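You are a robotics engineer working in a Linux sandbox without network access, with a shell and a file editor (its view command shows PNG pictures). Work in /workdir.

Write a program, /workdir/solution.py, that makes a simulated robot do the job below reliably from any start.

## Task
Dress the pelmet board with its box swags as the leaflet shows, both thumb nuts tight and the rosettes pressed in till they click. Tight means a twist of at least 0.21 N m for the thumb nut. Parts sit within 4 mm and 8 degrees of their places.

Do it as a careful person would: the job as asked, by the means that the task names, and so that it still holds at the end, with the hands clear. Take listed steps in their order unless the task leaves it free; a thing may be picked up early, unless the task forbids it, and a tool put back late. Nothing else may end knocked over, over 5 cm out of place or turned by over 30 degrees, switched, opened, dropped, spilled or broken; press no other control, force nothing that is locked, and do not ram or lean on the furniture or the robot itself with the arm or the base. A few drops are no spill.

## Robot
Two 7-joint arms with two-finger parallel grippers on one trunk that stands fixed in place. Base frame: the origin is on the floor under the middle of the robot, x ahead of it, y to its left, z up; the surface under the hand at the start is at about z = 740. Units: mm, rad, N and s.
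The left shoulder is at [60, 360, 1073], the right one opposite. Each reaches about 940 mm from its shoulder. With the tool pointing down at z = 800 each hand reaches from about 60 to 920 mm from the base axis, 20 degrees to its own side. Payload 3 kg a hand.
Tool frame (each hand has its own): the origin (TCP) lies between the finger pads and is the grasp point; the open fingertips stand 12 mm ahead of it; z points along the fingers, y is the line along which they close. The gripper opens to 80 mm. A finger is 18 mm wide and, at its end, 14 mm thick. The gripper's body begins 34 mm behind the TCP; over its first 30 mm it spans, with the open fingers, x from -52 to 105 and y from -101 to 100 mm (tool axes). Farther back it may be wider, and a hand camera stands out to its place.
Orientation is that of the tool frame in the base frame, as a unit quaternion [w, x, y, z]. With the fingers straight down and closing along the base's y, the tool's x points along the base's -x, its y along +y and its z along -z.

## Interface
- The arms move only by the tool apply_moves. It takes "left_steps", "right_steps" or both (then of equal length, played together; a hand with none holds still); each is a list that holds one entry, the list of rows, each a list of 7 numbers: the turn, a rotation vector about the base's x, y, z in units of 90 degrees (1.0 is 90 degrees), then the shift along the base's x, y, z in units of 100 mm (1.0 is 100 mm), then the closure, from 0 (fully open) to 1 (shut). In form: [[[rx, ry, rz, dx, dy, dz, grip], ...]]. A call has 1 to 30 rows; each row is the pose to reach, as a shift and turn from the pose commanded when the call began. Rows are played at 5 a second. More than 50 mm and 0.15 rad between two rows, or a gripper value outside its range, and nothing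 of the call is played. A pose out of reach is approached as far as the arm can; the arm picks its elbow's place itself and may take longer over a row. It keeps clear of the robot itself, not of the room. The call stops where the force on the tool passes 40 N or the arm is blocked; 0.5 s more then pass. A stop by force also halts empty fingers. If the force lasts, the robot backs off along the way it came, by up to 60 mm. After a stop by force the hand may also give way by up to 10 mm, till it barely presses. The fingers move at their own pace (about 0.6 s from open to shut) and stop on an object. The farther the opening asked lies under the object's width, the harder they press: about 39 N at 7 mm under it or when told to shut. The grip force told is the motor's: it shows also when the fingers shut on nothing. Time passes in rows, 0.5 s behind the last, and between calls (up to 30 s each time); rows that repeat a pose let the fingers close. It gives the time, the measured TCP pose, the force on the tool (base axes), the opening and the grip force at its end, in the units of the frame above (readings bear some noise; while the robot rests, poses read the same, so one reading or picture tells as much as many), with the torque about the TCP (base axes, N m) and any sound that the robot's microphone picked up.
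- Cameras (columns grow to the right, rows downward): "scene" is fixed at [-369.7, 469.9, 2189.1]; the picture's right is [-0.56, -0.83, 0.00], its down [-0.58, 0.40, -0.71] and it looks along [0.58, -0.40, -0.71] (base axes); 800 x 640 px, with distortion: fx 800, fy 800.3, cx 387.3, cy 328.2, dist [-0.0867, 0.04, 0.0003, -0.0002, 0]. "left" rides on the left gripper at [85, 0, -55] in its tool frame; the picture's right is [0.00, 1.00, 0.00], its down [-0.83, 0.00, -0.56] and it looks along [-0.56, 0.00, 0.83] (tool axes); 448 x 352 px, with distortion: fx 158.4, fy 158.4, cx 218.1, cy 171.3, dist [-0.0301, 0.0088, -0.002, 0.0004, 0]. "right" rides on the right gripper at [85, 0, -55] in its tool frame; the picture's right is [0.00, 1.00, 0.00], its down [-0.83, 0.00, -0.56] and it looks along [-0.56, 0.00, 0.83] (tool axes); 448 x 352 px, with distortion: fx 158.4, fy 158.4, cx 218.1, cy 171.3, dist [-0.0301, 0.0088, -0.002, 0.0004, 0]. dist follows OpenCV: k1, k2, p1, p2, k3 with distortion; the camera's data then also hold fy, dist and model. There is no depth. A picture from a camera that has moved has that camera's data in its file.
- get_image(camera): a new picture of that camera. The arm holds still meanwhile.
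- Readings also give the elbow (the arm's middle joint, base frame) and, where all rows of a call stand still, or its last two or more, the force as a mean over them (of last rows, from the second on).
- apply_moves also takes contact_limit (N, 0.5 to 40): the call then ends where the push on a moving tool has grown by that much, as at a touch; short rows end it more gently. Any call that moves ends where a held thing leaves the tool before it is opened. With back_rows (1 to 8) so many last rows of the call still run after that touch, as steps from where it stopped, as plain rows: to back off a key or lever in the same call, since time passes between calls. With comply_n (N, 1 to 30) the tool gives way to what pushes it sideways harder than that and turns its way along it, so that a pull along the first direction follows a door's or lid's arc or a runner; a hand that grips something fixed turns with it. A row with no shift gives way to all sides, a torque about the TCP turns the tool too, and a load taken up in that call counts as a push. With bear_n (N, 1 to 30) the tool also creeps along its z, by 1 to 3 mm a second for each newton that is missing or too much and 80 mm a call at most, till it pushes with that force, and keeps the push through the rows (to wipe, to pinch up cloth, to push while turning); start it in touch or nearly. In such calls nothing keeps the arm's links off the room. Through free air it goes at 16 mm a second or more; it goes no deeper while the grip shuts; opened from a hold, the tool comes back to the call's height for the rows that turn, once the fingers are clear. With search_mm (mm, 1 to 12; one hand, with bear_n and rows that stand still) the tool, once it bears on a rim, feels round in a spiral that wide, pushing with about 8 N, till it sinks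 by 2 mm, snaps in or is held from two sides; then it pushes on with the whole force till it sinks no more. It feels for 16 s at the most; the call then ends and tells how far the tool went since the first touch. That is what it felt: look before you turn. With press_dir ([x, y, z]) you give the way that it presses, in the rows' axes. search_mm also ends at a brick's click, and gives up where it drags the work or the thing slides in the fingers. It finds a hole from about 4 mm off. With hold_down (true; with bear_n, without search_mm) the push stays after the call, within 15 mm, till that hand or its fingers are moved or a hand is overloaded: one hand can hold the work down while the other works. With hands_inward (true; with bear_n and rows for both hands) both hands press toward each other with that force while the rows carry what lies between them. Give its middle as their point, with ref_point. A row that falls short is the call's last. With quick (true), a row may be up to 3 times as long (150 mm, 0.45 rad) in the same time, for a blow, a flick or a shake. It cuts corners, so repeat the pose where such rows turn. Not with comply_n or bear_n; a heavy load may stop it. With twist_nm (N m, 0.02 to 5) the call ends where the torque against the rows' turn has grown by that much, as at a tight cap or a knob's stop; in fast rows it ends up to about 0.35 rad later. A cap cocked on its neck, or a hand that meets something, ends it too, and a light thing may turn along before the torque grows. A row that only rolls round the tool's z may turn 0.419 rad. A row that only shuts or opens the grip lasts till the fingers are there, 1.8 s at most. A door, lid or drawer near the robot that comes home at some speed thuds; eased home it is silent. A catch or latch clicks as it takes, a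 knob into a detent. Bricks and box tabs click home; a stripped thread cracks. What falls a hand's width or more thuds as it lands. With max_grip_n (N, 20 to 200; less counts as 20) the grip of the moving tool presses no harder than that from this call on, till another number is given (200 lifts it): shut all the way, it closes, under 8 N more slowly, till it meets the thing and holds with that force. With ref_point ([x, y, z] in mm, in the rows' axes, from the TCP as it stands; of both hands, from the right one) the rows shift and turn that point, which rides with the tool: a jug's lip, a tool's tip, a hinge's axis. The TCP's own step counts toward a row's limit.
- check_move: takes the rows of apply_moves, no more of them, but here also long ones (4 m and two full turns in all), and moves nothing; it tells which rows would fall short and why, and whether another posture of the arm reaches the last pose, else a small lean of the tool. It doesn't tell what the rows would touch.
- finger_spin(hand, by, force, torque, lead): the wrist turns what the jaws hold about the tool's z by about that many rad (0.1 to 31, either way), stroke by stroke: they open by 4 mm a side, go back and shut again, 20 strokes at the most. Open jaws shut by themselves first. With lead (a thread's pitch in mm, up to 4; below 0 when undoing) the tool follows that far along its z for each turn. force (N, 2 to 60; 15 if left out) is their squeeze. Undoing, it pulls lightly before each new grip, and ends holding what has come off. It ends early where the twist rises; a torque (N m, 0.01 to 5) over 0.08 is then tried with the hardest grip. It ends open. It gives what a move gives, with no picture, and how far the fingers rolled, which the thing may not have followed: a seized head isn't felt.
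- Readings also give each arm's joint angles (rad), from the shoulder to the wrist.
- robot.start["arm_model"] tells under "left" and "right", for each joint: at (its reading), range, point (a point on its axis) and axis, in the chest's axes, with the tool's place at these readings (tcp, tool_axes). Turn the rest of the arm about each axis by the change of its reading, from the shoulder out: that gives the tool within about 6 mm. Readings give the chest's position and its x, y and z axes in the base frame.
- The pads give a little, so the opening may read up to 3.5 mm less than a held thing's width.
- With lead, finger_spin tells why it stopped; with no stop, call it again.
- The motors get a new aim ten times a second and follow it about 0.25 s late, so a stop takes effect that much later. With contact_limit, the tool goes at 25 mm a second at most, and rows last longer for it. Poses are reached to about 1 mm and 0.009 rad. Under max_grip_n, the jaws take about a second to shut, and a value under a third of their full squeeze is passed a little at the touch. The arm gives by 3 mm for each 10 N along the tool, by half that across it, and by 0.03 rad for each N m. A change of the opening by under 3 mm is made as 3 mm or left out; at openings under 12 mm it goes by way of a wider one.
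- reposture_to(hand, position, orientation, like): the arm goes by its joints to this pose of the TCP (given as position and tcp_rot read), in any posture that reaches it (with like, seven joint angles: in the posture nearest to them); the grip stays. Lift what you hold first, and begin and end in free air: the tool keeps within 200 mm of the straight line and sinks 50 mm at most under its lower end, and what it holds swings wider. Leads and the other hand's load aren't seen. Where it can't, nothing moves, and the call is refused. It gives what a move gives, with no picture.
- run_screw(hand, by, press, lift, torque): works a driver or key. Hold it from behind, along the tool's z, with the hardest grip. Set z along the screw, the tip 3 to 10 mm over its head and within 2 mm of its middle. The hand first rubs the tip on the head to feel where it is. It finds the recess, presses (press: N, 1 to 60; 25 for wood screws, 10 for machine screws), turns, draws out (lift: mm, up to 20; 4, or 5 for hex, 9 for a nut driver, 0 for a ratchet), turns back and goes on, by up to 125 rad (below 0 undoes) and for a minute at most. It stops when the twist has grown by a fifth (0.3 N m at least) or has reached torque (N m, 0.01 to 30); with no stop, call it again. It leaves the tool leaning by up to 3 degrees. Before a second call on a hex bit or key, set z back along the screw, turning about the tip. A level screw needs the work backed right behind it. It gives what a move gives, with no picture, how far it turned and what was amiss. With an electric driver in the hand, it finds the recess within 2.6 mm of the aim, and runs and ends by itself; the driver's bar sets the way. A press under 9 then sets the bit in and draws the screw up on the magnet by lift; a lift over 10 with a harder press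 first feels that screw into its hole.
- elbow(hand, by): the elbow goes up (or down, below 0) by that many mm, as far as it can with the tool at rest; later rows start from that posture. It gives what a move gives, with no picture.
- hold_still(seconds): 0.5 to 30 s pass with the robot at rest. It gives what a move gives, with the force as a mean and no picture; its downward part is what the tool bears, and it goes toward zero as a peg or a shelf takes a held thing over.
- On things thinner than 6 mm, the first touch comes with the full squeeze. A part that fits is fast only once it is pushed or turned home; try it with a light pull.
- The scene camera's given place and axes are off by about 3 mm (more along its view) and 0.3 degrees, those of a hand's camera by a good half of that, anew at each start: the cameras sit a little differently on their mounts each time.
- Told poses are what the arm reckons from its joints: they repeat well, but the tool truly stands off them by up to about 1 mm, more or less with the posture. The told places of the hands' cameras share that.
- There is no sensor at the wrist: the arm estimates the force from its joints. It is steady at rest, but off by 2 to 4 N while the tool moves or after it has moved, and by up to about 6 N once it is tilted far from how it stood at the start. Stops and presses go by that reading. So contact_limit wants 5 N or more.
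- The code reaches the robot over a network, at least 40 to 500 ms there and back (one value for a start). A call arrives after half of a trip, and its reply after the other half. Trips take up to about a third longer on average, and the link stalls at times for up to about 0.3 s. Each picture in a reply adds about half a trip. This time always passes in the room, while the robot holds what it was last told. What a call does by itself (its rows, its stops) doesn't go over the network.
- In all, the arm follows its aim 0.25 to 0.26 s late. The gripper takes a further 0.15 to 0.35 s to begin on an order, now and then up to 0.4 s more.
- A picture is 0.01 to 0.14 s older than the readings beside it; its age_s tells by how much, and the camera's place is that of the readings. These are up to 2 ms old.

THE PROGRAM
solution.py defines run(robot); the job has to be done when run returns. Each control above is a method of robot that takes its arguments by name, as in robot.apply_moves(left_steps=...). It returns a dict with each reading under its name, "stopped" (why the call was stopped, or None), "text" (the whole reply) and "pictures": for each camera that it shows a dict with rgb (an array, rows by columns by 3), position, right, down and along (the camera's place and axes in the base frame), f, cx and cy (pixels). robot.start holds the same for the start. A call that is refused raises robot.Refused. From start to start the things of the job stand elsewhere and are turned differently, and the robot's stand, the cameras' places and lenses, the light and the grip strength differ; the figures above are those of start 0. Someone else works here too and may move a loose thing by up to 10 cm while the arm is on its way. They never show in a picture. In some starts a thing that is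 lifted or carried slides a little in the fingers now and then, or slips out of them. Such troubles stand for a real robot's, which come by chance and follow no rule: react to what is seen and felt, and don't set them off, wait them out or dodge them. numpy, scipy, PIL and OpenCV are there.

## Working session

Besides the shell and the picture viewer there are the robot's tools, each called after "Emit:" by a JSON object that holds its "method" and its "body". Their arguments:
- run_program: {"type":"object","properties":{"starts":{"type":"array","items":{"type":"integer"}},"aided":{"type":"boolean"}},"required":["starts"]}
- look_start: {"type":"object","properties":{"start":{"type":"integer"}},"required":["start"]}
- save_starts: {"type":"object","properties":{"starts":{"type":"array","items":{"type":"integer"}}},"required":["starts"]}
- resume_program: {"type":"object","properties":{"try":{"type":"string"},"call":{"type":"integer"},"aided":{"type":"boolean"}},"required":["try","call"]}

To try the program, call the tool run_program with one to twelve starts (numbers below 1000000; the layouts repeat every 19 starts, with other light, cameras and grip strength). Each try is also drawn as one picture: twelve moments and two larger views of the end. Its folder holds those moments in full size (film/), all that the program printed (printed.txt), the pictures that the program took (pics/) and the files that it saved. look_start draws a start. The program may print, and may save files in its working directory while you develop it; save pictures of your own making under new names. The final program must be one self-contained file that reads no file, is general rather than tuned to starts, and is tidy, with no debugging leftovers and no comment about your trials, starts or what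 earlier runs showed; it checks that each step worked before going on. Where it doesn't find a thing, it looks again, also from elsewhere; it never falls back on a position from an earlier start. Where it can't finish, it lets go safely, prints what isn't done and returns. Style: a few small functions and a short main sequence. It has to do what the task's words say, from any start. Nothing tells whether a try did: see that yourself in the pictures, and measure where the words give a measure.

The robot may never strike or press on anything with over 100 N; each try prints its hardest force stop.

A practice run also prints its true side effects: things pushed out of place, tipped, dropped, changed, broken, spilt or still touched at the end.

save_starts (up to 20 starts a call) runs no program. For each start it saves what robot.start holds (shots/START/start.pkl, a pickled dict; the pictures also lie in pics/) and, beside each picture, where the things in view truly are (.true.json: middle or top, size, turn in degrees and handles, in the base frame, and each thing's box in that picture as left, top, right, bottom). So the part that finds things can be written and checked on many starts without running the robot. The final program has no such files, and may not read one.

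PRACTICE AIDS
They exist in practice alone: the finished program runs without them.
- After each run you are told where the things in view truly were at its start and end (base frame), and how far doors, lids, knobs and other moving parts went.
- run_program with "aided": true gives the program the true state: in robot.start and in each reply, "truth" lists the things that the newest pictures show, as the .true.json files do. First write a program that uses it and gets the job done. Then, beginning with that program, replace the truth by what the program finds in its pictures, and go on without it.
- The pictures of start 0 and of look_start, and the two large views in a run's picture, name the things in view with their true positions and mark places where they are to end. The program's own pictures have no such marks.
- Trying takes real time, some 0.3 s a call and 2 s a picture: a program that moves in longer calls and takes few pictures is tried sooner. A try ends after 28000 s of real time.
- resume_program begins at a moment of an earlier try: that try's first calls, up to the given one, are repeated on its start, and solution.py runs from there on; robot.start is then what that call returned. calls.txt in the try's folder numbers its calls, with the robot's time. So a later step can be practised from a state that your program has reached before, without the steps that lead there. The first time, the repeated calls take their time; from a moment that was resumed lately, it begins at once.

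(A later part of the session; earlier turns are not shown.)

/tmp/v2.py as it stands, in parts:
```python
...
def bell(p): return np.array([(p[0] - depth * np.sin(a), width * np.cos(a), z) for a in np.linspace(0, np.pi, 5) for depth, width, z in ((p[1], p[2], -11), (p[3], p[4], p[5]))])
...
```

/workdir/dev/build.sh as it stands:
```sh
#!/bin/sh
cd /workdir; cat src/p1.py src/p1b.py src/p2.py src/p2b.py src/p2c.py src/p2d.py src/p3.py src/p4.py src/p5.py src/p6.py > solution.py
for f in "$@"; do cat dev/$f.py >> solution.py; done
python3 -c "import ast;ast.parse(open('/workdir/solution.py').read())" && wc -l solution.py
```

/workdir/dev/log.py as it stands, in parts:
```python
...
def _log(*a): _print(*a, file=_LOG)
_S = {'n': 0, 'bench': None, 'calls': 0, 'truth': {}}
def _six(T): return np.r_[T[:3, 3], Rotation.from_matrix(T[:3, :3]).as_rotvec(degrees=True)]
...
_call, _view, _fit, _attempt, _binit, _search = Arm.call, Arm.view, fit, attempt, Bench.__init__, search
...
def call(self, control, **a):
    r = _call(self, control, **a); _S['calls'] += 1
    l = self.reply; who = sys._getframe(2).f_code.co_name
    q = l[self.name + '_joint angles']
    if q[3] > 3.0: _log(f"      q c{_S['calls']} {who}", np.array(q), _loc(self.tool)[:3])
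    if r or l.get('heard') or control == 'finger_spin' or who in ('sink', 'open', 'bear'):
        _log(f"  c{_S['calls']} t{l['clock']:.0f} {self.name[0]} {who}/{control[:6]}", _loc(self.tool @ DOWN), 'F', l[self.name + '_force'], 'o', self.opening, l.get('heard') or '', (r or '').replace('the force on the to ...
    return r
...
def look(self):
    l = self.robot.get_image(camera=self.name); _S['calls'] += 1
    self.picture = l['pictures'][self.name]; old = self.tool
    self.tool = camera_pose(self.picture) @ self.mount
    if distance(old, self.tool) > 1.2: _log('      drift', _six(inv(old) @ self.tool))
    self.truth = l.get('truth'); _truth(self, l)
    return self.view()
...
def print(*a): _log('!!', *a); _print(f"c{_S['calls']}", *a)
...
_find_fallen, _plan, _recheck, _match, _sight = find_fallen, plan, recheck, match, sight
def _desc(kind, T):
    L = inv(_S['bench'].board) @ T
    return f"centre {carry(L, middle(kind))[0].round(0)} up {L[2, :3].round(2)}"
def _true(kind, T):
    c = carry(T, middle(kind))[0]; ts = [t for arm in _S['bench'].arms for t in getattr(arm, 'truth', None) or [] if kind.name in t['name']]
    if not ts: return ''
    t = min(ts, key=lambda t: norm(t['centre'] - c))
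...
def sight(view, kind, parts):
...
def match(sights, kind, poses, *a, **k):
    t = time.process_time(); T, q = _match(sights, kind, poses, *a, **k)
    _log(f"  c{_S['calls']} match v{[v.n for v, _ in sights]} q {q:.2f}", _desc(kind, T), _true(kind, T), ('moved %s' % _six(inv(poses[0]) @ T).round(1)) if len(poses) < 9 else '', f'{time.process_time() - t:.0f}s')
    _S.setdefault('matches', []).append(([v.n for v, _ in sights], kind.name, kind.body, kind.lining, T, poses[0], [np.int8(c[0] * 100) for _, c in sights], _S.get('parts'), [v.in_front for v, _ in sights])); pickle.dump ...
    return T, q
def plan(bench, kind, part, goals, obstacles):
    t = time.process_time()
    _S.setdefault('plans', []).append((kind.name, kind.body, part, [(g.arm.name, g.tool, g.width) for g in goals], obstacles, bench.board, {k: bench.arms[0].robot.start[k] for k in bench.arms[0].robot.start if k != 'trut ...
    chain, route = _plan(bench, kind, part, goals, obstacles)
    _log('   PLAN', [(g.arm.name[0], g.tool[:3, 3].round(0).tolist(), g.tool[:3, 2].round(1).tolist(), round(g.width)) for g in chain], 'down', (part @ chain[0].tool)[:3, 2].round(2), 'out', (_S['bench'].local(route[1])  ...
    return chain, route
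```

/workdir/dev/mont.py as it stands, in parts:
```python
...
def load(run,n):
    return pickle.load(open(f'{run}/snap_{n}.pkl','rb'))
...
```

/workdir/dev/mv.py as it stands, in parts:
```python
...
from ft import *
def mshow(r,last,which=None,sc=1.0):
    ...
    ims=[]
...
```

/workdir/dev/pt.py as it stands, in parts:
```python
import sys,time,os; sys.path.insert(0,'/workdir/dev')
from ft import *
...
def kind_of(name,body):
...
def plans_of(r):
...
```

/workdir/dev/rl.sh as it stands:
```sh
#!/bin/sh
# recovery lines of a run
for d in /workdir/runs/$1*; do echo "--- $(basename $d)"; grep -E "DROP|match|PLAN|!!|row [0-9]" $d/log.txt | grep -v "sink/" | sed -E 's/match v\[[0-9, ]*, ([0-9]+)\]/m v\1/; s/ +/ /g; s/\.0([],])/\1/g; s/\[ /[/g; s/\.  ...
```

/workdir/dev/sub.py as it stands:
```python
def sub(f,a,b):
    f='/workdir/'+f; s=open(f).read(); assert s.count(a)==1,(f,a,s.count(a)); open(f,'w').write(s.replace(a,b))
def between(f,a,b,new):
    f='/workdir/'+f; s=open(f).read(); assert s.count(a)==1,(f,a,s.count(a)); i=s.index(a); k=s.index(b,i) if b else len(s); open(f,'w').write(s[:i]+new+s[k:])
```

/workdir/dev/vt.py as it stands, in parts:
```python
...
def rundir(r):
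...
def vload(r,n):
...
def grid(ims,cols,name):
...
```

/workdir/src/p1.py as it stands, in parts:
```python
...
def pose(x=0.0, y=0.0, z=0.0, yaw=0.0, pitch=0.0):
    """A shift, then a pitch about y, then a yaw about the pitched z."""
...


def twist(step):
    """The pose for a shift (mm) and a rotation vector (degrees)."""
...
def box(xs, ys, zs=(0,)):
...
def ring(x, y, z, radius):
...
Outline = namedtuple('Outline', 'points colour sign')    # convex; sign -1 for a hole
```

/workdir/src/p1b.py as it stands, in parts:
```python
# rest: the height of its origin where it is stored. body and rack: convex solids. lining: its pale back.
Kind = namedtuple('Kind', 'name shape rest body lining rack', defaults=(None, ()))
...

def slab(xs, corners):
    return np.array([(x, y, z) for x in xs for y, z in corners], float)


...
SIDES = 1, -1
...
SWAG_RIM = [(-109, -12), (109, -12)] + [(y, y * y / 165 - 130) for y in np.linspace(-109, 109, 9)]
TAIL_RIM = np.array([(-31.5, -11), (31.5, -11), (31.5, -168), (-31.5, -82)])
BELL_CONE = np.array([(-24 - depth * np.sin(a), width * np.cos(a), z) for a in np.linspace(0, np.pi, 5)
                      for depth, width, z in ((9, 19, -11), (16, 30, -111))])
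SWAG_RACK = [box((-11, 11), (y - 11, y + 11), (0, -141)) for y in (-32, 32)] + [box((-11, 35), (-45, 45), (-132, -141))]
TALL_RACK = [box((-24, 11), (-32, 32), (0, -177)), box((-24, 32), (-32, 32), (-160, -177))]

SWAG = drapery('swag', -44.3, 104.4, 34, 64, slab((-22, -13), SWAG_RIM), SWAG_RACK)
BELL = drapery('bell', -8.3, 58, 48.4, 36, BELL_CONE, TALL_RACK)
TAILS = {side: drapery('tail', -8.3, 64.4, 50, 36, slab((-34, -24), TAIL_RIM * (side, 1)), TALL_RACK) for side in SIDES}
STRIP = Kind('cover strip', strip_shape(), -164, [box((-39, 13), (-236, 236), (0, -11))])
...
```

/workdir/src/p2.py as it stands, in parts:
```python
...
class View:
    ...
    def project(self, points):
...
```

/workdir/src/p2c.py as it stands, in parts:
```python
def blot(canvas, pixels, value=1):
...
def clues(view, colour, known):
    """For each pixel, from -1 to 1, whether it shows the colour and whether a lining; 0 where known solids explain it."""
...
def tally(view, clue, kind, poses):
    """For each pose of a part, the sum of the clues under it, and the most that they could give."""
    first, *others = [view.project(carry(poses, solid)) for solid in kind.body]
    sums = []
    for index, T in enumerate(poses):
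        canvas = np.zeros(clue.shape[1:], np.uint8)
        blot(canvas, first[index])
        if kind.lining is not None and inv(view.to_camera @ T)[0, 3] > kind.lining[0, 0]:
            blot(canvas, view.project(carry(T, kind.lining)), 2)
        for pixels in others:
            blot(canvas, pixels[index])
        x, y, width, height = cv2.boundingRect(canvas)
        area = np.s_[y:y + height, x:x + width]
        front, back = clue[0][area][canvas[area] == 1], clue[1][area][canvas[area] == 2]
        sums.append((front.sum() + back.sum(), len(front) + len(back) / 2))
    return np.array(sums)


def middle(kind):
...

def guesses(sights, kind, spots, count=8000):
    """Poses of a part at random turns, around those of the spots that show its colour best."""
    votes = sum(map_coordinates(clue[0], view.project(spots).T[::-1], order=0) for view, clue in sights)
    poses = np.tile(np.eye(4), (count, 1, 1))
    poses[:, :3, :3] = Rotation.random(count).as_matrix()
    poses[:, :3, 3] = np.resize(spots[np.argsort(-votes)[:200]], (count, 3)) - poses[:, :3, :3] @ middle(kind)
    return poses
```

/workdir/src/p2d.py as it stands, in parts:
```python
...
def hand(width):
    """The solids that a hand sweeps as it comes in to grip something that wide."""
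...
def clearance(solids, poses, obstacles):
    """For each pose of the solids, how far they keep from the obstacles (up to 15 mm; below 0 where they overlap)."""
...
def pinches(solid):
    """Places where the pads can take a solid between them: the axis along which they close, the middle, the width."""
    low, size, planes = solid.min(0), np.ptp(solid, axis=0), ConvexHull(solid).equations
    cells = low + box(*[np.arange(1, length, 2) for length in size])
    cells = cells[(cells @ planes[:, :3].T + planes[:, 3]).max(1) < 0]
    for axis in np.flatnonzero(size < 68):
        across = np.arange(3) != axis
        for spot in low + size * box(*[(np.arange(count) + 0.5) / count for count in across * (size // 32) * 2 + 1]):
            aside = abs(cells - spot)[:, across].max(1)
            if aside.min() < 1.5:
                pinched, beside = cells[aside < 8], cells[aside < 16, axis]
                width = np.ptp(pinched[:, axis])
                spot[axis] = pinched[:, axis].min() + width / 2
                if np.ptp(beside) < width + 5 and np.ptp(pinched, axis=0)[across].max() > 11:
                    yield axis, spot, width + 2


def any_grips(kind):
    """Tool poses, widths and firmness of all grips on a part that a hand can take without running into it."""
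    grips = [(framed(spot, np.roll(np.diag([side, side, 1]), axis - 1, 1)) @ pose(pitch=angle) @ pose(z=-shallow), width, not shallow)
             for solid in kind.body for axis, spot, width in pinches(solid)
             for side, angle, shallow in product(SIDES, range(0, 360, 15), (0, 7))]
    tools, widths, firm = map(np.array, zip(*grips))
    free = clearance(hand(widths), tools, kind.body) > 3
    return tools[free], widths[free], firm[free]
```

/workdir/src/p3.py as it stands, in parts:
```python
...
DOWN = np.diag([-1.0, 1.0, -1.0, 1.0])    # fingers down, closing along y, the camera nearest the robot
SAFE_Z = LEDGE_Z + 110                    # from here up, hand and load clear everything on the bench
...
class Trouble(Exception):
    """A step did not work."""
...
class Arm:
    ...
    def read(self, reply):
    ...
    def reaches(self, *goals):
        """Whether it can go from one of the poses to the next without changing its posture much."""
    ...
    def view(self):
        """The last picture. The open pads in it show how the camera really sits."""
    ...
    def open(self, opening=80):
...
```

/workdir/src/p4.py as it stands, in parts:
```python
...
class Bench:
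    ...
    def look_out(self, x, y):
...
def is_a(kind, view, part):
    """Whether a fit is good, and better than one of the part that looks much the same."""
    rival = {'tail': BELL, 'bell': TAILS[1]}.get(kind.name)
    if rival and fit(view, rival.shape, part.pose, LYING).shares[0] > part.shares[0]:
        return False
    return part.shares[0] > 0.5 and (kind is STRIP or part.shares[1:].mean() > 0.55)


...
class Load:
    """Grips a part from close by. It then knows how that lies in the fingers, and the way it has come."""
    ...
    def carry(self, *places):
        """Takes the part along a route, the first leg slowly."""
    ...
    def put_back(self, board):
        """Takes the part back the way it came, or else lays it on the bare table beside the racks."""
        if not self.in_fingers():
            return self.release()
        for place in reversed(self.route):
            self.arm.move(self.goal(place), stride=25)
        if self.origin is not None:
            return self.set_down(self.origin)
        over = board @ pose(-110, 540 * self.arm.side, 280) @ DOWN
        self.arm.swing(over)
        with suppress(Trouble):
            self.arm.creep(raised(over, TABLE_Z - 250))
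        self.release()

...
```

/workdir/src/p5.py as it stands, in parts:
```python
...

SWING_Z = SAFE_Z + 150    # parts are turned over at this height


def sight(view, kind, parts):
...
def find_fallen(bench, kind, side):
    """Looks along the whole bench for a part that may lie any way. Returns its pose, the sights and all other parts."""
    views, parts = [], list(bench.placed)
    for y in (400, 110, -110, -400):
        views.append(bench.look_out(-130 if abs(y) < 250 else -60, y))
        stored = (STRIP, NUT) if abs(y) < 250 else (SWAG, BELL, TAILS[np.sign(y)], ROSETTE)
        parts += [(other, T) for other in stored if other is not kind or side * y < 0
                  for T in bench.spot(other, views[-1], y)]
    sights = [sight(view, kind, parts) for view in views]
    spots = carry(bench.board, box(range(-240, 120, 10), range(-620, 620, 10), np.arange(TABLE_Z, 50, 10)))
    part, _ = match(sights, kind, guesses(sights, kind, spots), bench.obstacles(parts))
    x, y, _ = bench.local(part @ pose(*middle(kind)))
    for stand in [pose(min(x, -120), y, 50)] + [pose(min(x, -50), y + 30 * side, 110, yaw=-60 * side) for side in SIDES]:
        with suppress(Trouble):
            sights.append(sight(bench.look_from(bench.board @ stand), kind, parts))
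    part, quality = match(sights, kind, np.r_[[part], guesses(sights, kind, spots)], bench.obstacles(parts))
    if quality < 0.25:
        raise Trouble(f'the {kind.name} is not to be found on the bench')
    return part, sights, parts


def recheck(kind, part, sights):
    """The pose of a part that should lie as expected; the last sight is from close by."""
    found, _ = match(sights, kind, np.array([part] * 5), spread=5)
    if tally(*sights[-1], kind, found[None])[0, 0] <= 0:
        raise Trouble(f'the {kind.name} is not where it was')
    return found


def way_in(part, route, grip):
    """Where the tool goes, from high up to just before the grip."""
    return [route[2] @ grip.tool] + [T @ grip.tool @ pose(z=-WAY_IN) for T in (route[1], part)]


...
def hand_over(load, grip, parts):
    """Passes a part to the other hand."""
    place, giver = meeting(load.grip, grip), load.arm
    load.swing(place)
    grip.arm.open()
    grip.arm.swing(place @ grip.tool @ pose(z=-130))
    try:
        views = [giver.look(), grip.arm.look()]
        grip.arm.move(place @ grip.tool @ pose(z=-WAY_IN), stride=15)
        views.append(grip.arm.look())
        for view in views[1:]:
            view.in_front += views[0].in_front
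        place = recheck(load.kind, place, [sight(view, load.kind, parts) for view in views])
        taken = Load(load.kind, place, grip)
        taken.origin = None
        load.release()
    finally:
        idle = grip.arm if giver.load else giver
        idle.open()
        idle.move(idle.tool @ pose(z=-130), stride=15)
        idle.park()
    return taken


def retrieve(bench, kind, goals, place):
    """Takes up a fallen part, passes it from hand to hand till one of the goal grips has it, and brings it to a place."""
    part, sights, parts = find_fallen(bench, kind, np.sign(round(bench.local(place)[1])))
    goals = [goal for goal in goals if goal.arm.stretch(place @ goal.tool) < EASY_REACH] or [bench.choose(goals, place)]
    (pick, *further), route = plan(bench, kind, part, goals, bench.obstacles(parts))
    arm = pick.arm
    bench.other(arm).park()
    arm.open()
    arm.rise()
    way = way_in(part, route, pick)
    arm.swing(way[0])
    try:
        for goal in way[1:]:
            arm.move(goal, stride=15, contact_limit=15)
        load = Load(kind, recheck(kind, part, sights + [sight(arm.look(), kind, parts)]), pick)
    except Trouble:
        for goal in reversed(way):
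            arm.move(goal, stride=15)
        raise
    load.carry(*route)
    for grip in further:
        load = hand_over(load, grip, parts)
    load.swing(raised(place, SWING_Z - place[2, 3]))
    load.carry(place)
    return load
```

```bash
cd /workdir && cat > /tmp/e1.py <<'EOF'
import sys; sys.path.insert(0,'/workdir/dev')
from sub import *
between('src/p1b.py',"# rest: the height","def slab(",'''# rest: the height of its origin where it is stored. body and rack: convex solids. cloth: the red of its drape.
Kind = namedtuple('Kind', 'name shape rest body cloth rack', defaults=(None, ()))


def drapery(name, rest, length, depth, pitch, drape, cloth, rack):
    """A swag, tail or bell. The origin is on top of the plate that it hangs by, between the holes."""
    plate = box((11.2 - depth, 11.2), (-length / 2, length / 2), (0, -11.2))
    holes = [Outline(ring(0, side * pitch / 2, 0, 4.3), 'lit red', -1) for side in SIDES]
    return Kind(name, [Outline(plate, 'red', 1)] + holes, rest, [drape, plate], cloth, rack)


''')
sub('src/p1b.py',"TAIL_RIM = np.array([(-31.5, -11), (31.5, -11), (31.5, -168), (-31.5, -82)])\n","""TAIL_DRAPE = slab((-34, -24), [(-31.5, -11), (31.5, -11), (31.5, -168), (-31.5, -82)])
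TAIL_CLOTH = slab((-32.5, -27), [(-28.5, -11), (29, -11), (29, -158), (-28.5, -80)])
""")
sub('src/p1b.py',"slab((-22, -13), SWAG_RIM), SWAG_RACK)","slab((-22, -13), SWAG_RIM), slab((-20, -15), SWAG_RIM), SWAG_RACK)")
sub('src/p1b.py',"BELL_CONE, TALL_RACK)","BELL_CONE, BELL_CONE, TALL_RACK)")
sub('src/p1b.py',"TAILS = {side: drapery('tail', -8.3, 64.4, 50, 36, slab((-34, -24), TAIL_RIM * (side, 1)), TALL_RACK) for side in SIDES}",
"TAILS = {side: drapery('tail', -8.3, 64.4, 50, 36, TAIL_DRAPE * (1, side, 1), TAIL_CLOTH * (1, side, 1), TALL_RACK)\n         for side in SIDES}")
between('src/p2c.py',"    first, *others = [view","        x, y, width, height",'''    drape = kind.body[0] if kind.cloth is None else kind.cloth
    lining = drape[drape[:, 0] > drape[:, 0].max() - 0.1]
    fronts, backs, *others = [view.project(carry(poses, solid)) for solid in (drape, lining, *kind.body[1:])]
    from_behind = inv(view.to_camera @ poses)[:, 0, 3] > lining[0, 0]
    sums = []
    for index in range(len(poses)):
        canvas = np.zeros(clue.shape[1:], np.uint8)
        blot(canvas, fronts[index])
        if kind.cloth is not None and from_behind[index]:
            blot(canvas, backs[index], 2)
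        for pixels in others:
            blot(canvas, pixels[index])
''')
sub('src/p2c.py',"def guesses(",'''def recheck(kind, part, sights, plane):
    """The pose of a part that may have slid a little in the xy plane of a frame; the last sight is from close by."""
    def posed(steps):
        return plane @ np.array([twist(step * (6, 6, 1, 1, 1, 6)) for step in steps]) @ inv(plane) @ part

    random, step = np.random.default_rng(), np.zeros(6)
    weights = [1 / (tally(view, clue, kind, part[None])[0, 1] + 500) / len(sights) for view, clue in sights]
    for size in np.geomspace(1.5, 0.1, 10):
        steps = np.r_[[step], step + size * random.normal(size=(80, 6))]
        fits = sum(weight * tally(view, clue, kind, posed(steps))[:, 0] for weight, (view, clue) in zip(weights, sights))
        step = steps[(fits - 0.008 * np.square(steps).sum(1)).argmax()]
    if tally(*sights[-1], kind, posed([step]))[0, 0] <= 0:
        raise Trouble(f'the {kind.name} is not where it was')
    return posed([step])[0]


def guesses(''')
between('src/p5.py',"def recheck(","def way_in(","")
EOF
python3 /tmp/e1.py; cat > dev/t8.py <<'EOF'
from pt import *
import glob
for d in sorted(glob.glob('/workdir/runs/04[678]_start*')):
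    r=d.split('/')[-1]
    if not os.path.exists(d+'/matches.pkl'): continue
    for M in pickle.load(open(d+'/matches.pkl','rb')):
        if len(M)<9: continue
        ns,name,body,lining,T,T0,cl,parts,fronts=M
        if len(ns) not in (3,8): continue
        if name=='bell' and len(sys.argv)<2: continue
        kind=kind_of(name,body); V=[vload(r,n) for n in ns]; B=V[0].d['board']
        for v,f in zip(V,fronts): v.in_front=f
        known=[carry(P,s) for n,b,P in parts if n not in('thumb nut','rosette') for s in b]
        S=[(v,clues(v,'red',known)) for v in V]
        c0=carry(T0,middle(kind))[0]
        plane=V[0].tool@twist(np.r_[0,0,0,90,0,0]) if len(ns)==3 else pose(*c0)
        t=time.time()
        try: N=recheck(kind,T0,S,plane)
        except Trouble: print(r,ns[-1],'GONE'); continue
        ts=[t for v in V[::-1] for t in v.d['truth'] or [] if name in t['name'] and norm(t['centre']-c0)<60]
        if not ts: continue
        f=lambda X:f"{(carry(X,middle(kind))[0]-ts[0]['centre']).round(0)}{np.degrees(np.arccos(X[2,2]))-ts[0]['tilt']:4.0f}"
        print(r[2:],ns[-1],name,'hand' if len(ns)==3 else 'pick','exp',f(T0),'old',f(T),'new',f(N),'moved',six(inv(T0)@N).round(0))
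EOF
cd dev; python3 t8.py all 2>&1 | sed -E 's/ +/ /g; s/\. / /g; s/\.\]/]/g' | cut -c1-150
```

```text
8_start0 39 bell pick exp [ 0 -1 1] 1 old [-1 -1 1] 1 new [ 0 -1 1] 1 moved [-0 -0 0 0 0 0]
8_start0 53 bell pick exp [-1 -1 2] 1 old [-1 -1 2] 1 new [-1 -1 2] 1 moved [-0 -0 0 -0 -0 -0]
8_start0 56 bell hand exp [-0 -2 0] 1 old [-1 -1 2] 3 new [-1 -1 1] 3 moved [ 1 -0 -2 0 2 -0]
8_start0 59 bell hand exp [-2 -0 3] 1 old [ 1 -1 1] 1 new [1 0 0] 2 moved [ 4 2 -2 -1 1 1]
8_start0 80 tail pick exp [-4 -2 -0] 2 old [-3 1 -2] -1 new [-2 -0 0] 2 moved [ 1 3 0 -0 0 0]
8_start0 83 tail hand exp [2 1 2] 0 old [ 3 -5 1] 0 new [ 1 1 -0] 0 moved [-0 2 0 0 -0 -2]
8_start0 94 tail pick exp [3 2 1] -3 old [ 5 -2 -18] -12 new [ 5 -0 0] -3 moved [ 0 1 -0 1 -0 -0]
8_start2 39 bell pick exp [-1 1 4] 1 old [-2 0 4] 2 new [-1 1 4] 1 moved [ 0 0 0 -0 -0 -0]
8_start2 42 bell hand exp [-1 -4 1] 1 old [-1 -2 2] 3 new [-2 -2 2] 3 moved [ 0 0 -3 0 2 -0]
8_start2 45 bell hand exp [-2 -0 4] 2 old [ 0 -2 2] 2 new [ 0 -1 2] 1 moved [ 2 1 -1 -0 -1 0]
8_start2 61 tail pick exp [-3 -2 -3] -1 old [-2 -2 -4] -1 new [-3 -2 -3] -1 moved [-0 -0 0 0 -0 0]
8_start2 64 tail hand exp [-1 5 2] 0 old [-2 -1 4] 0 new [-0 -4 1] 0 moved [ 5 -0 -1 0 -3 0]
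8_start2 67 tail hand exp [-1 -4 3] 1 old [ 12 -31 -5] -11 new [ 0 -0 1] -0 moved [-3 0 -4 -0 -1 0]
8_start2 78 tail pick exp [ 3 -0 3] 0 old [15 -1 -2] 5 new [ 2 -1 3] 0 moved [ 0 1 -1 -1 -0 0]
8_start2 81 tail hand exp [ -3 -14 8] 4 old [ 13 -21 -5] -7 new [-1 -4 4] 1 moved [-10 -1 -9 0 -4 -0]
8_start2 92 tail pick exp [0 1 2] 0 old [14 -5 0] 8 new [ 0 -1 2] 0 moved [ 1 -1 -0 -0 0 0]
8_start5 49 bell pick exp [-0 -1 -0] 1 old [-0 -1 0] 0 new [-0 -1 -0] 1 moved [-0 0 0 0 0 -0]
8_start5 63 bell pick exp [-0 -0 -0] 2 old [-0 -1 0] 0 new [-0 -0 -0] 2 moved [ 0 0 0 -0 0 0]
8_start5 66 bell hand exp [-0 -0 0] -1 old [0 0 1] -0 new [ 0 -1 0] 1 moved [ 2 0 -1 -0 2 -0]
8_start6 39 bell pick exp [ 0 -1 -0] 1 old [ 3 -1 0] 3 new [ 0 -1 -0] 1 moved [ 0 0 0 0 -0 0]
8_start7 40 bell pick exp [ 1 -1 1] 1 old [ 1 -0 2] 2 new [ 1 -1 1] 1 moved [0 0 0 0 0 0]
8_start7 43 bell hand exp [ 0 -2 -0] 2 old [-0 -2 2] 1 new [ 1 -2 -0] -1 moved [-3 0 1 0 -3 -0]
8_start7 46 bell hand exp [ 0 -0 4] -0 old [1 1 0] 1 new [1 1 1] 1 moved [ 4 -1 -2 0 1 -0]
8_start7 62 tail pick exp [-2 -2 -2] -1 old [-2 -2 0] -2 new [-1 -1 -2] -0 moved [ 1 -0 -1 0 -0 -1]
8_start7 65 tail hand exp [-4 -3 -0] 0 old [-1 1 -1] -1 new [ 0 -1 -1] -0 moved [ 4 -2 -0 -1 -0 -4]
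8_start7 68 tail hand exp [3 2 2] 1 old [3 1 3] 2 new [2 2 3] 2 moved [ 3 -0 -0 -0 1 -0]
```

```bash
cd /workdir && cat > /tmp/e1.py <<'EOF'
import sys; sys.path.insert(0,'/workdir/dev')
from sub import *
sub('src/p5.py',"place = recheck(load.kind, place, [sight(view, load.kind, parts) for view in views])","place = recheck(load.kind, place, [sight(view, load.kind, parts) for view in views], giver.tool @ PAD_PLANE)")
sub('src/p5.py',"        load = Load(kind, recheck(kind, part, sights + [sight(arm.look(), kind, parts)]), pick)\n","        sights = sights[-2:] + [sight(arm.look(), kind, parts)]\n        load = Load(kind, recheck(kind, part, sights, pose(*carry(part, middle(kind))[0])), pick)\n")
sub('src/p5.py',"SWING_Z = SAFE_Z + 150    # parts are turned over at this height\n","SWING_Z = SAFE_Z + 150    # parts are turned over at this height\nPAD_PLANE = twist((0, 0, 0, 90, 0, 0))\n")
sub('src/p2d.py',"                    yield axis, spot, width + 2","                    yield axis, spot, width + 2, 8 * len(pinched) > 0.88 * np.prod(np.ptp(pinched, axis=0) + 2)")
sub('src/p2d.py',"""    \"\"\"Places where the pads can take a solid between them: the axis along which they close, the middle, the width.\"\"\"""","""    \"\"\"Places where the pads can take a solid: the axis that they close along, the middle, the width, whether it is square.\"\"\"""")
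sub('src/p2d.py',"""for axis, spot, width in pinches(solid)
             for side, angle, shallow in product(SIDES, range(0, 360, 15), (0, 7))]""","""for axis, spot, width, square in pinches(solid)
             for side, angle, shallow in product(SIDES, range(0, 360, 15), (0, 7) if square else [0])]""")
sub('dev/log.py',"def plan(bench","""def recheck(kind, part, sights, plane):
    T = _recheck(kind, part, sights, plane)
    _log(f"  c{_S['calls']} match v{[v.n for v, _ in sights]} RE", _desc(kind, T), _true(kind, T), 'moved %s' % _six(inv(part) @ T).round(0))
    _S.setdefault('matches', []).append(([v.n for v, _ in sights], kind.name, kind.body, None, T, part, [np.int8(c[0] * 100) for _, c in sights], _S.get('parts'), [v.in_front for v, _ in sights])); pickle.dump(_S['matches'], open('matches.pkl', 'wb'))
    return T
def plan(bench""")
sub('dev/log.py',"kind.body, kind.lining, T, poses[0]","kind.body, None, T, poses[0]")
EOF
python3 /tmp/e1.py; dev/rl.sh 048_start7 150 | tail -4;  dev/rl.sh 048_start3 150 | head -5; cd dev; cat > /tmp/v3.py <<'EOF'
import sys; sys.path.insert(0,'/workdir/dev')
from pt import *
from mv import mshow
ims=[]
M=pickle.load(open(rundir('048_start7')+'/matches.pkl','rb'))
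print([m[0] for m in M])
ims+=mshow('048_start7',M[-1][0][-1],[3,4,5])
M=pickle.load(open(rundir('048_start3')+'/matches.pkl','rb'))
ims+=mshow('048_start3',M[1][0][-1],[4,5,6])
grid(ims,3,'a')
b,kind,part,goals,obst=plans_of('048_start3')[0]
tools,widths,firm=any_grips(kind); free=clearance(hand(widths),part@tools,obst); up=-(part@tools)[:,2,2]
print(len(tools),(free>1).sum(),((free>1)&(up>0.3)).sum(),free.max())
for i in np.argsort(-free)[:12]: print(tools[i][:3,3].round(),tools[i][:3,2].round(1),widths[i].round(),free[i].round(1),up[i].round(2),[a.reaches(part@tools[i]) for a in b.arms])
EOF
python3 /tmp/v3.py
```

```text
!! the tail is not to be found on the bench; 3 more tries
 c352 m v85 q 0.20 centre [-52 86 83.] up [0.4 -0.73 -0.55] TRUE [-5 -309 -92.] tilt 0 vs 123 12s
 c362 m v88 q 0.11 centre [-15 95 65.] up [0.71 -0.56 -0.41] TRUE [-5 -309 -92.] tilt 0 vs 114 17s
!! the tail is not to be found on the bench; 2 more tries
--- 048_start3
 DROP bell near [-71 309 18.] call 132
!! the held thing left the tool; 5 more tries
 c165 m v35 q 0.71 centre [-69 339 -124.] up [-0.3 0.11 0.95] TRUE [-71 339 -126.] tilt 17 vs 19 9s
 c174 m v38 q 0.64 centre [-69 339 -126.] up [-0.3 0.13 0.95] TRUE [-71 339 -126.] tilt 17 vs 19 13s
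[[33, 34, 35, 36], [33, 34, 35, 36, 37, 38, 39], [33, 34, 35, 36, 37, 38, 39, 40], [41, 42, 43], [44, 45, 46], [55, 56, 57, 58], [55, 56, 57, 58, 59, 60, 61], [55, 56, 57, 58, 59, 60, 61, 62], [63, 64, 65], [66, 67, 68], [72, 73, 74, 75], [72, 73, 74, 75, 76, 77, 78], [82, 83, 84, 85], [82, 83, 84, 85, 86, 87, 88]]
828 0 0 -4.08106239002916
[-33.   0.   0.] [ 0.5  0.  -0.9] 58.0 -4.1 0.97 [True, True]
[-18.   0.  -1.] [ 0.7  0.  -0.7] 58.0 -5.4 0.88 [True, True]
[-34.   0.  -1.] [ 0.7  0.  -0.7] 58.0 -6.5 0.88 [True, True]
[-3.  0. -2.] [ 0.9  0.  -0.5] 58.0 -6.7 0.73 [True, True]
[-29.   0.  -6.] [ 0.7  0.  -0.7] 58.0 -7.2 0.88 [True, True]
[-29.   0.  -6.] [ 0.5  0.  -0.9] 58.0 -8.0 0.97 [True, True]
[-13.   0.  -6.] [ 0.9  0.  -0.5] 58.0 -8.3 0.73 [True, True]
[-19.   0.  -2.] [ 0.9  0.  -0.5] 58.0 -8.3 0.73 [True, True]
[-35.   0.  -2.] [ 0.9  0.  -0.5] 58.0 -8.9 0.73 [True, True]
[-35.   0.  -2.] [ 0.9  0.  -0.5] 58.0 -9.0 0.73 [True, True]
[-34.   0.  -1.] [ 0.7  0.  -0.7] 58.0 -9.2 0.88 [True, True]
[-29.   0.  -6.] [ 0.9  0.  -0.5] 58.0 -9.5 0.73 [True, True]
```

View /workdir/view/a.png

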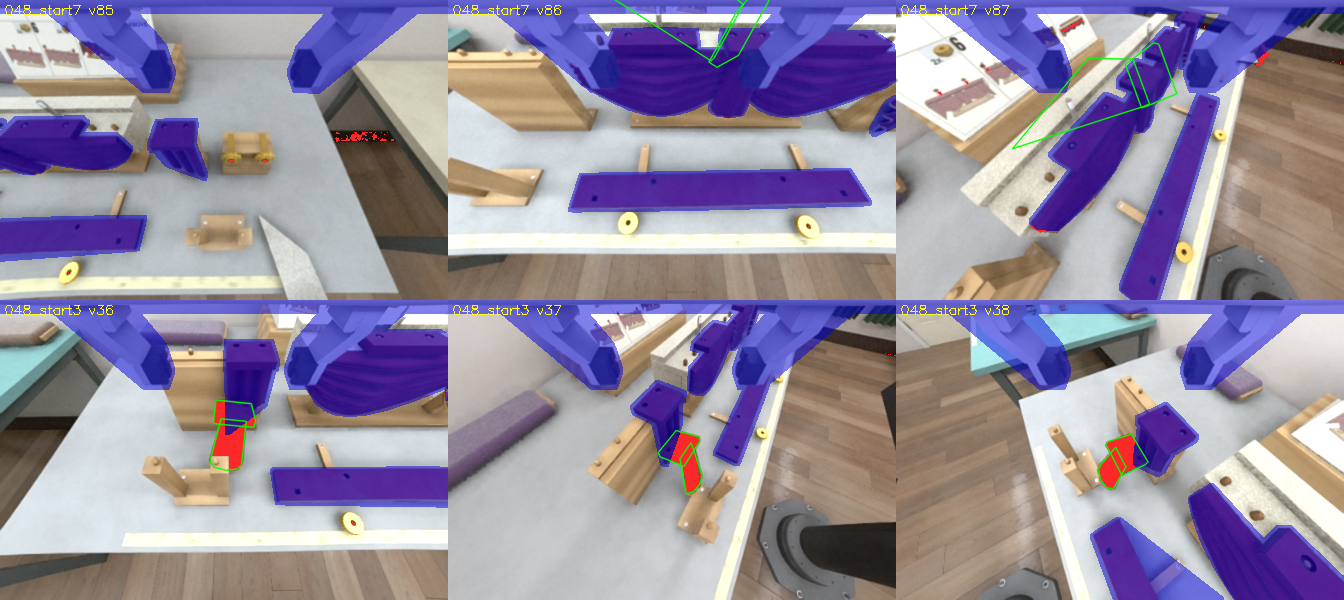

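```bash
cd /workdir && ls view pics | head -30; python3 - <<'EOF'
import json
print(open('/workdir/shots/0/pics/000_scene.true.json').read()[:1500] if __import__('os').path.exists('/workdir/shots/0/pics/000_scene.true.json') else __import__('os').listdir('/workdir/shots/0'))
EOF
grep -l -i leaflet dev/*.py; ls runs/003_start0 runs/004_start0 | head -40
```

```text
pics:

view:
a.png
b.png
{"time_s": 0.0, "things": [{"name": "sample swag", "centre": [587.0, 235.0, 815.0], "size": [222.0, 43.0, 134.0], "yaw": -90.0, "tilt": 0, "foot_top_z": [748.0, 882.0], "box": [161, 446, 267, 501]}, {"name": "sample swag", "centre": [587.0, -535.0, 815.0], "size": [222.0, 43.0, 134.0], "yaw": -90.0, "tilt": 0, "foot_top_z": [748.0, 882.0], "box": [470, 302, 545, 361]}, {"name": "pleated tail", "centre": [733.0, 160.0, 832.0], "size": [64.0, 50.0, 171.0], "yaw": -90.0, "tilt": 0, "foot_top_z": [747.0, 918.0], "box": [225, 395, 233, 419]}, {"name": "pleated tail", "centre": [733.0, -460.0, 832.0], "size": [64.0, 50.0, 171.0], "yaw": -90.0, "tilt": 0, "foot_top_z": [747.0, 918.0], "box": [437, 295, 459, 331]}, {"name": "fabric bell", "centre": [732.0, 260.0, 858.0], "size": [64.0, 53.0, 119.0], "yaw": -90.0, "tilt": 0, "foot_top_z": [799.0, 918.0]}, {"name": "cover strip", "centre": [647.0, -173.0, 756.0], "size": [472.0, 52.0, 12.0], "yaw": -90.0, "tilt": 0, "foot_top_z": [750.0, 762.0], "box": [272, 351, 453, 455]}, {"name": "thumb nut", "centre": [576.0, -149.0, 747.0], "size": [30.0, 30.0, 15.0], "yaw": -62.0, "tilt": 0, "foot_top_z": [740.0, 755.0], "box": [368, 419, 381, 432]}, {"name": "gold rosette", "centre": [760.0, -554.0, 814.0], "size": [44.0, 63.0, 44.0], "yaw": -90.0, "tilt": 1, "foot_top_z": [792.0, 837.0], "box": [465, 296, 478, 305]}, {"name": "thumb nut", "centre": [548.0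, -91.0, 747.0], "size": [30.0, 30.0, 15.0], "yaw": -84.0, "tilt": 0, "foot_top_z": [740.0
runs/003_start0:
calls.txt
film
film.png
pics
printed.txt
snap_board0.pkl
snap_board1.pkl
snap_board2.pkl
snap_board3.pkl
snap_board4.pkl
snap_leaf1.pkl
snap_leaf2.pkl
snap_leaf3.pkl
snap_leaf4.pkl
snap_lside.pkl
snap_lswag.pkl
snap_ltail.pkl
snap_ltail2.pkl
snap_nuts.pkl
snap_ros.pkl
snap_rswag.pkl
snap_rswag2.pkl
snap_rtail.pkl
snap_strip1.pkl
snap_strip2.pkl
solution.py

runs/004_start0:
calls.txt
film
film.png
pics
printed.txt
snap_a_above.pkl
snap_a_across.pkl
snap_a_clear.pkl
snap_a_clear2.pkl
snap_a_down.pkl
snap_a_front.pkl
```

```bash
cd /workdir && python3 - <<'EOF'
import pickle,cv2,numpy as np
ims=[]
for n in (1,2,3,4):
    d=pickle.load(open(f'runs/003_start0/snap_leaf{n}.pkl','rb'))
    def find(o):
        if isinstance(o,dict):
            if 'rgb' in o: return o['rgb']
            for v in o.values():
                r=find(v)
                if r is not None: return r
        if isinstance(o,(list,tuple)):
            for v in o:
                r=find(v)
                if r is not None: return r
    im=np.asarray(find(d))[:300][::-1,::-1]; ims.append(cv2.resize(im,None,fx=1.6,fy=1.6,interpolation=cv2.INTER_CUBIC))
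cv2.imwrite('view/a.png',np.vstack([np.hstack(ims[:2]),np.hstack(ims[2:])])[...,::-1])
EOF
```

```text
(no output)
```

View /workdir/view/a.png

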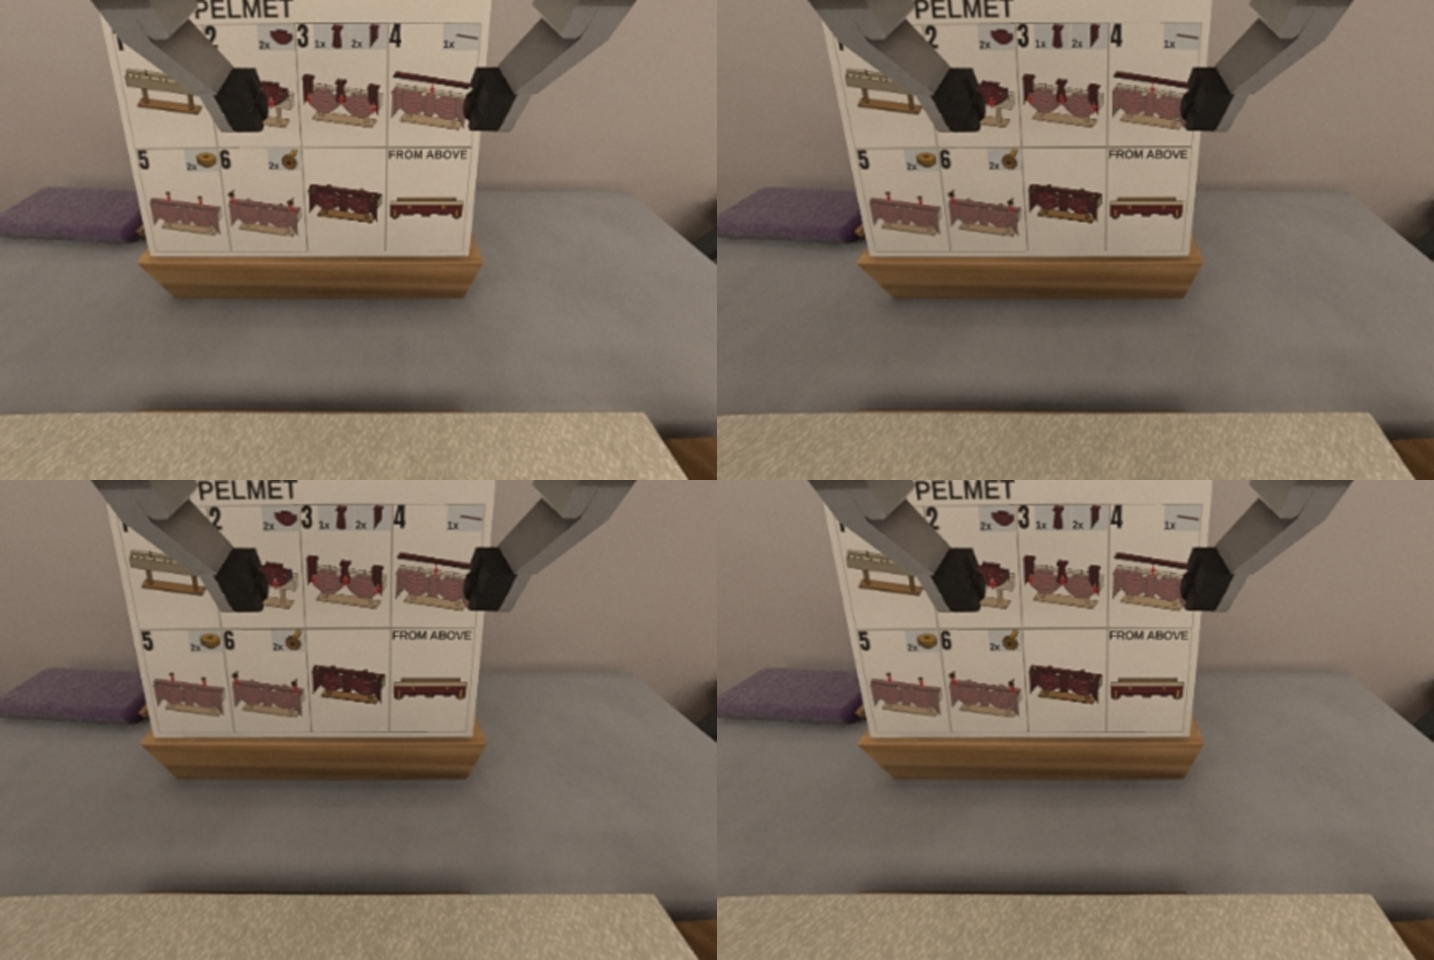

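```bash
cd /workdir && python3 - <<'EOF'
import re,glob,collections,numpy as np
true=[];false=[]
for f in glob.glob('runs/04[3678]_start*/log.txt'):
    for l in open(f):
        if ' search ' not in l: continue
        for m in re.finditer(r'\[([^\]]*)\] \[([^\]]*)\]',l):
            p=np.array(m.group(1).split(),float); s=np.array(m.group(2).split(),float)
            if len(s)!=3: continue
            spots=[(-141.6,385),(-141.6,-385),(10,310),(10,-310),(8,411),(47,-404),(47,-476)]
            d=min(np.hypot(p[0]-a,p[1]-b) for a,b in spots)
            (true if d<6 and abs(p[2])<3 else false).append((s[0],round(s[1:].mean(),1)))
for name,L in (('true',true),('false',false)):
    c=collections.Counter((float(a),float(b)) for a,b in L); print(name,len(L))
    for a in np.arange(0.2,1.01,0.1): print(f'{a:.1f}',' '.join(f'{c[(round(a,1),round(b,1))]:3d}' for b in np.arange(0,1.01,0.1)))
EOF
```

```text
true 595
0.2   0   0   0   0   0   0   0   0   0   0   0
0.3   0   0   0   0   0   0   0   0   0   0  26
0.4   0   0   0   0   0   0   0   0   3   0  90
0.5   0   0   0   0   0   0   0   0  10   4 112
0.6   0   0   0   0   0   0   0   0   2   0  26
0.7   0   0   0   0   0   0   0   0   1   1  34
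0.8   0   0   0   0   0   0   0   0   0   0 125
0.9   0   0   0   0   0   0   0   0   1  25 135
1.0   0   0   0   0   0   0   0   0   0   0   0
false 1886
0.2  16  36 118  21  29   3   1   0   0   0   0
0.3  33  70 153  30  31  37  69  38   3   0   0
0.4 128  62 122  12  14  12  25  29  14   0   0
0.5 118  47 102   3   3   1   0   4   1   0   0
0.6  59  14  76   1   0   1   1   0   0   0   0
0.7   9   4  22   0   1   0   0   0   0   0   0
0.8   1   0  21   4   2   0   0   0   0   0   0
0.9   3   2  17   2   0   0   0   0   0   0   0
1.0   0   0   0   0   0   0   0   0   0   0   0
```

```bash
cd /workdir && python3 - <<'EOF'
import re,glob,collections,numpy as np
for key in (' search ',' home_in ',' check_placed ',' onstud '):
  L=[]
  for f in glob.glob('runs/04[3678]_start*/log.txt'):
    for l in open(f):
        if key not in l: continue
        ss=[m.group(2) for m in re.finditer(r'\[([^\]]*)\] \[([^\]]*)\]',l)] if key==' search ' else [re.findall(r'\[([^\]]*)\]',l)[-1]]
        for s in ss:
            s=np.array(s.split(),float)
            if len(s)==2 or (key in(' home_in ',' check_placed ') and len(s)==3): L.append((round(s[0],1),round(s[1:].mean(),1)))
  c=collections.Counter((float(a),float(b)) for a,b in L); print(key,len(L))
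  for a in np.arange(0.3,1.01,0.1): print(f'{a:.1f}',' '.join(f'{c[(round(a,1),round(b,1))]:3d}' for b in np.arange(0,1.01,0.1)))
EOF
```

```text
 search  711
0.3  11   0   7   5   8   0   5   0   0   0   0
0.4  27   1   2   4   3   1   0   0   0   0   0
0.5  25   0   5   0   0   2   0   0   0   0   1
0.6   0   0   0   0   4   0   0   0   0   0   2
0.7   0   0   0   0   0   0   0   0   0   0   6
0.8   0   0   0   0   0   0   0   0   0   0  12
0.9   0   0   0   0   0   0   0   0   0   0  23
1.0   0   0   0   0   0   0   0   0   0   1 408
 home_in  197
0.3   0   0   0   0   0   0   0   0   0   0   0
0.4   0   0   0   0   0   0   0   0   0   1   0
0.5   0   0   0   0   0   0   0   0   0   0   0
0.6   0   0   0   0   0   0   0   0   0   0   0
0.7   0   0   0   0   0   0   0   0   0   1   2
0.8   0   0   0   0   0   0   0   1  14   2  16
0.9   0   0   0   0   0   0   0   0   2   3  56
1.0   0   0   0   0   0   0   0   0   0   0  96
 check_placed  155
0.3   0   0   0   0   0   0   0   0   0   0   0
0.4   0   0   0   0   0   0   0   0   0   0   3
0.5   0   0   0   0   0   0   0   0   0   0   2
0.6   0   0   0   0   0   0   0   1   2   1   5
0.7   0   0   0   0   0   0   0   2   6   0   9
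0.8   0   0   0   0   0   0   0   0  16   4   8
0.9   0   0   0   0   0   0   0   0   2   0  32
1.0   0   0   0   0   0   0   0   0   1   2  59
 onstud  36
0.3   0   0   0   0   0   0   0   0   0   0   0
0.4   0   0   0   0   0   0   0   0   0   0   0
0.5   0   0   0   0   0   0   0   0   0   0   0
0.6   0   0   0   0   0   0   0   0   0   0   2
0.7   0   0   0   0   0   0   0   0   0   0   6
0.8   0   0   0   0   0   0   0   0   0   0  12
0.9   0   0   0   0   0   0   0   0   0   1  11
1.0   0   0   0   0   0   0   0   0   0   0   4
```

```bash
cd /workdir && python3 - <<'EOF'
import re,glob,collections,numpy as np
out=collections.Counter()
for f in glob.glob('runs/04[3678]_start*/log.txt'):
    for l in open(f):
        if l.startswith('=='): step=l.split('call')[0][3:30]
        if ' search ' not in l: continue
        for m in re.finditer(r'\[([^\]]*)\] \[([^\]]*)\]',l):
            p=np.array(m.group(1).split(),float); s=np.array(m.group(2).split(),float)
            if len(s)!=3: continue
            spots=[(-141.6,385),(-141.6,-385),(10,310),(10,-310),(8,411),(47,-404),(47,-476)]
            d=min(np.hypot(p[0]-a,p[1]-b) for a,b in spots)
            t=s[0]+s[1:].mean()
            if 1.12<t<1.38: out[(step,bool(d<6 and abs(p[2])<3),int(round(p[0],-1)),int(round(p[1],-1)),tuple(s.tolist()))]+=1
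for k,v in sorted(out.items(),key=lambda kv:(kv[0][1],kv[0][0]))[:45]: print(v,k)
EOF
```

```text
7 ("hang ['bell', 0] ", False, 40, 310, (0.4, 0.6, 1.0))
5 ("hang ['bell', 0] ", False, 40, 310, (0.4, 0.5, 1.0))
1 ("hang ['bell', 0] ", False, 40, 310, (0.6, 0.4, 0.8))
1 ("hang ['bell', 0] ", False, -140, 250, (0.9, 0.0, 0.6))
1 ("hang ['bell', 0] ", False, 40, 300, (0.5, 0.6, 1.0))
1 ("hang ['bell', 0] ", False, 40, 310, (0.5, 0.4, 1.0))
1 ("hang ['bell', 0] ", False, -140, -250, (0.9, 0.5, 0.0))
1 ("hang ['bell', 0] ", False, -140, -250, (0.9, 0.6, 0.0))
1 ("hang ['bell', 0] ", False, 30, 310, (0.4, 0.5, 1.0))
2 ("hang ['bell', 0] ", False, 30, 310, (0.5, 0.4, 1.0))
1 ("hang ['swag', -114] ", False, 40, 320, (0.4, 0.6, 1.0))
1 ("hang ['swag', 114] ", False, -140, 320, (0.5, 1.0, 0.4))
2 ("hang ['tail', 202] ", False, -140, 250, (0.9, 0.0, 0.5))
1 ("hang ['tail', 202] ", False, -150, 250, (0.8, 0.1, 0.6))
1 ("hang ['tail', 202] ", False, -150, 250, (0.8, 0.0, 0.7))
15 ("hang ['bell', 0] ", True, 10, 310, (0.3, 1.0, 1.0))
11 ("hang ['bell', 0] ", True, 10, -310, (0.3, 1.0, 1.0))
1 ("hang ['bell', 0] ", True, 10, 310, (0.5, 0.8, 0.8))
1 ("hang ['bell', 0] ", True, 10, -310, (0.4, 0.8, 0.9))
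2 ("hang ['bell', 0] ", True, 10, -310, (0.5, 0.8, 0.9))
5 ("hang ['bell', 0] ", True, 10, -310, (0.5, 0.8, 0.8))
1 ("hang ['bell', 0] ", True, 10, 310, (0.5, 0.8, 0.9))
1 ("hang ['bell', 0] ", True, 10, 310, (0.5, 0.9, 0.8))
2 ("hang ['bell', 0] ", True, 10, 310, (0.4, 0.9, 1.0))
1 ("hang ['bell', 0] ", True, 10, -310, (0.4, 0.8, 0.8))
1 ("hang ['bell', 0] ", True, 10, 310, (0.4, 0.8, 0.8))
```

```bash
cd /workdir && cat > /tmp/e1.py <<'EOF'
import sys; sys.path.insert(0,'/workdir/dev')
from sub import *
sub('src/p4.py',"    return part.shares[0] > 0.5 and (kind is STRIP or part.shares[1:].mean() > 0.55)","    return part.shares[0] + (0.65 if kind is STRIP else part.shares[1:].min()) > 1.15")
sub('src/p5.py',"bench.look_out(-130 if abs(y) < 250 else -60, y)","bench.look_out(-130 if abs(y) < 250 else -100, y)")
sub('src/p4.py',"board @ pose(-110, 540 * self.arm.side, 280) @ DOWN","board @ pose(-80, 560 * self.arm.side, 280) @ DOWN")
sub('dev/log.py',"    r = _call(self, control, **a); _S['calls'] += 1","""    try: r = _call(self, control, **a); _S['calls'] += 1
    except self.robot.Refused as e: _log('!! refused', control, e); raise""")
EOF
python3 /tmp/e1.py; dev/build.sh log drop x24
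```

```text
1447 solution.py
```

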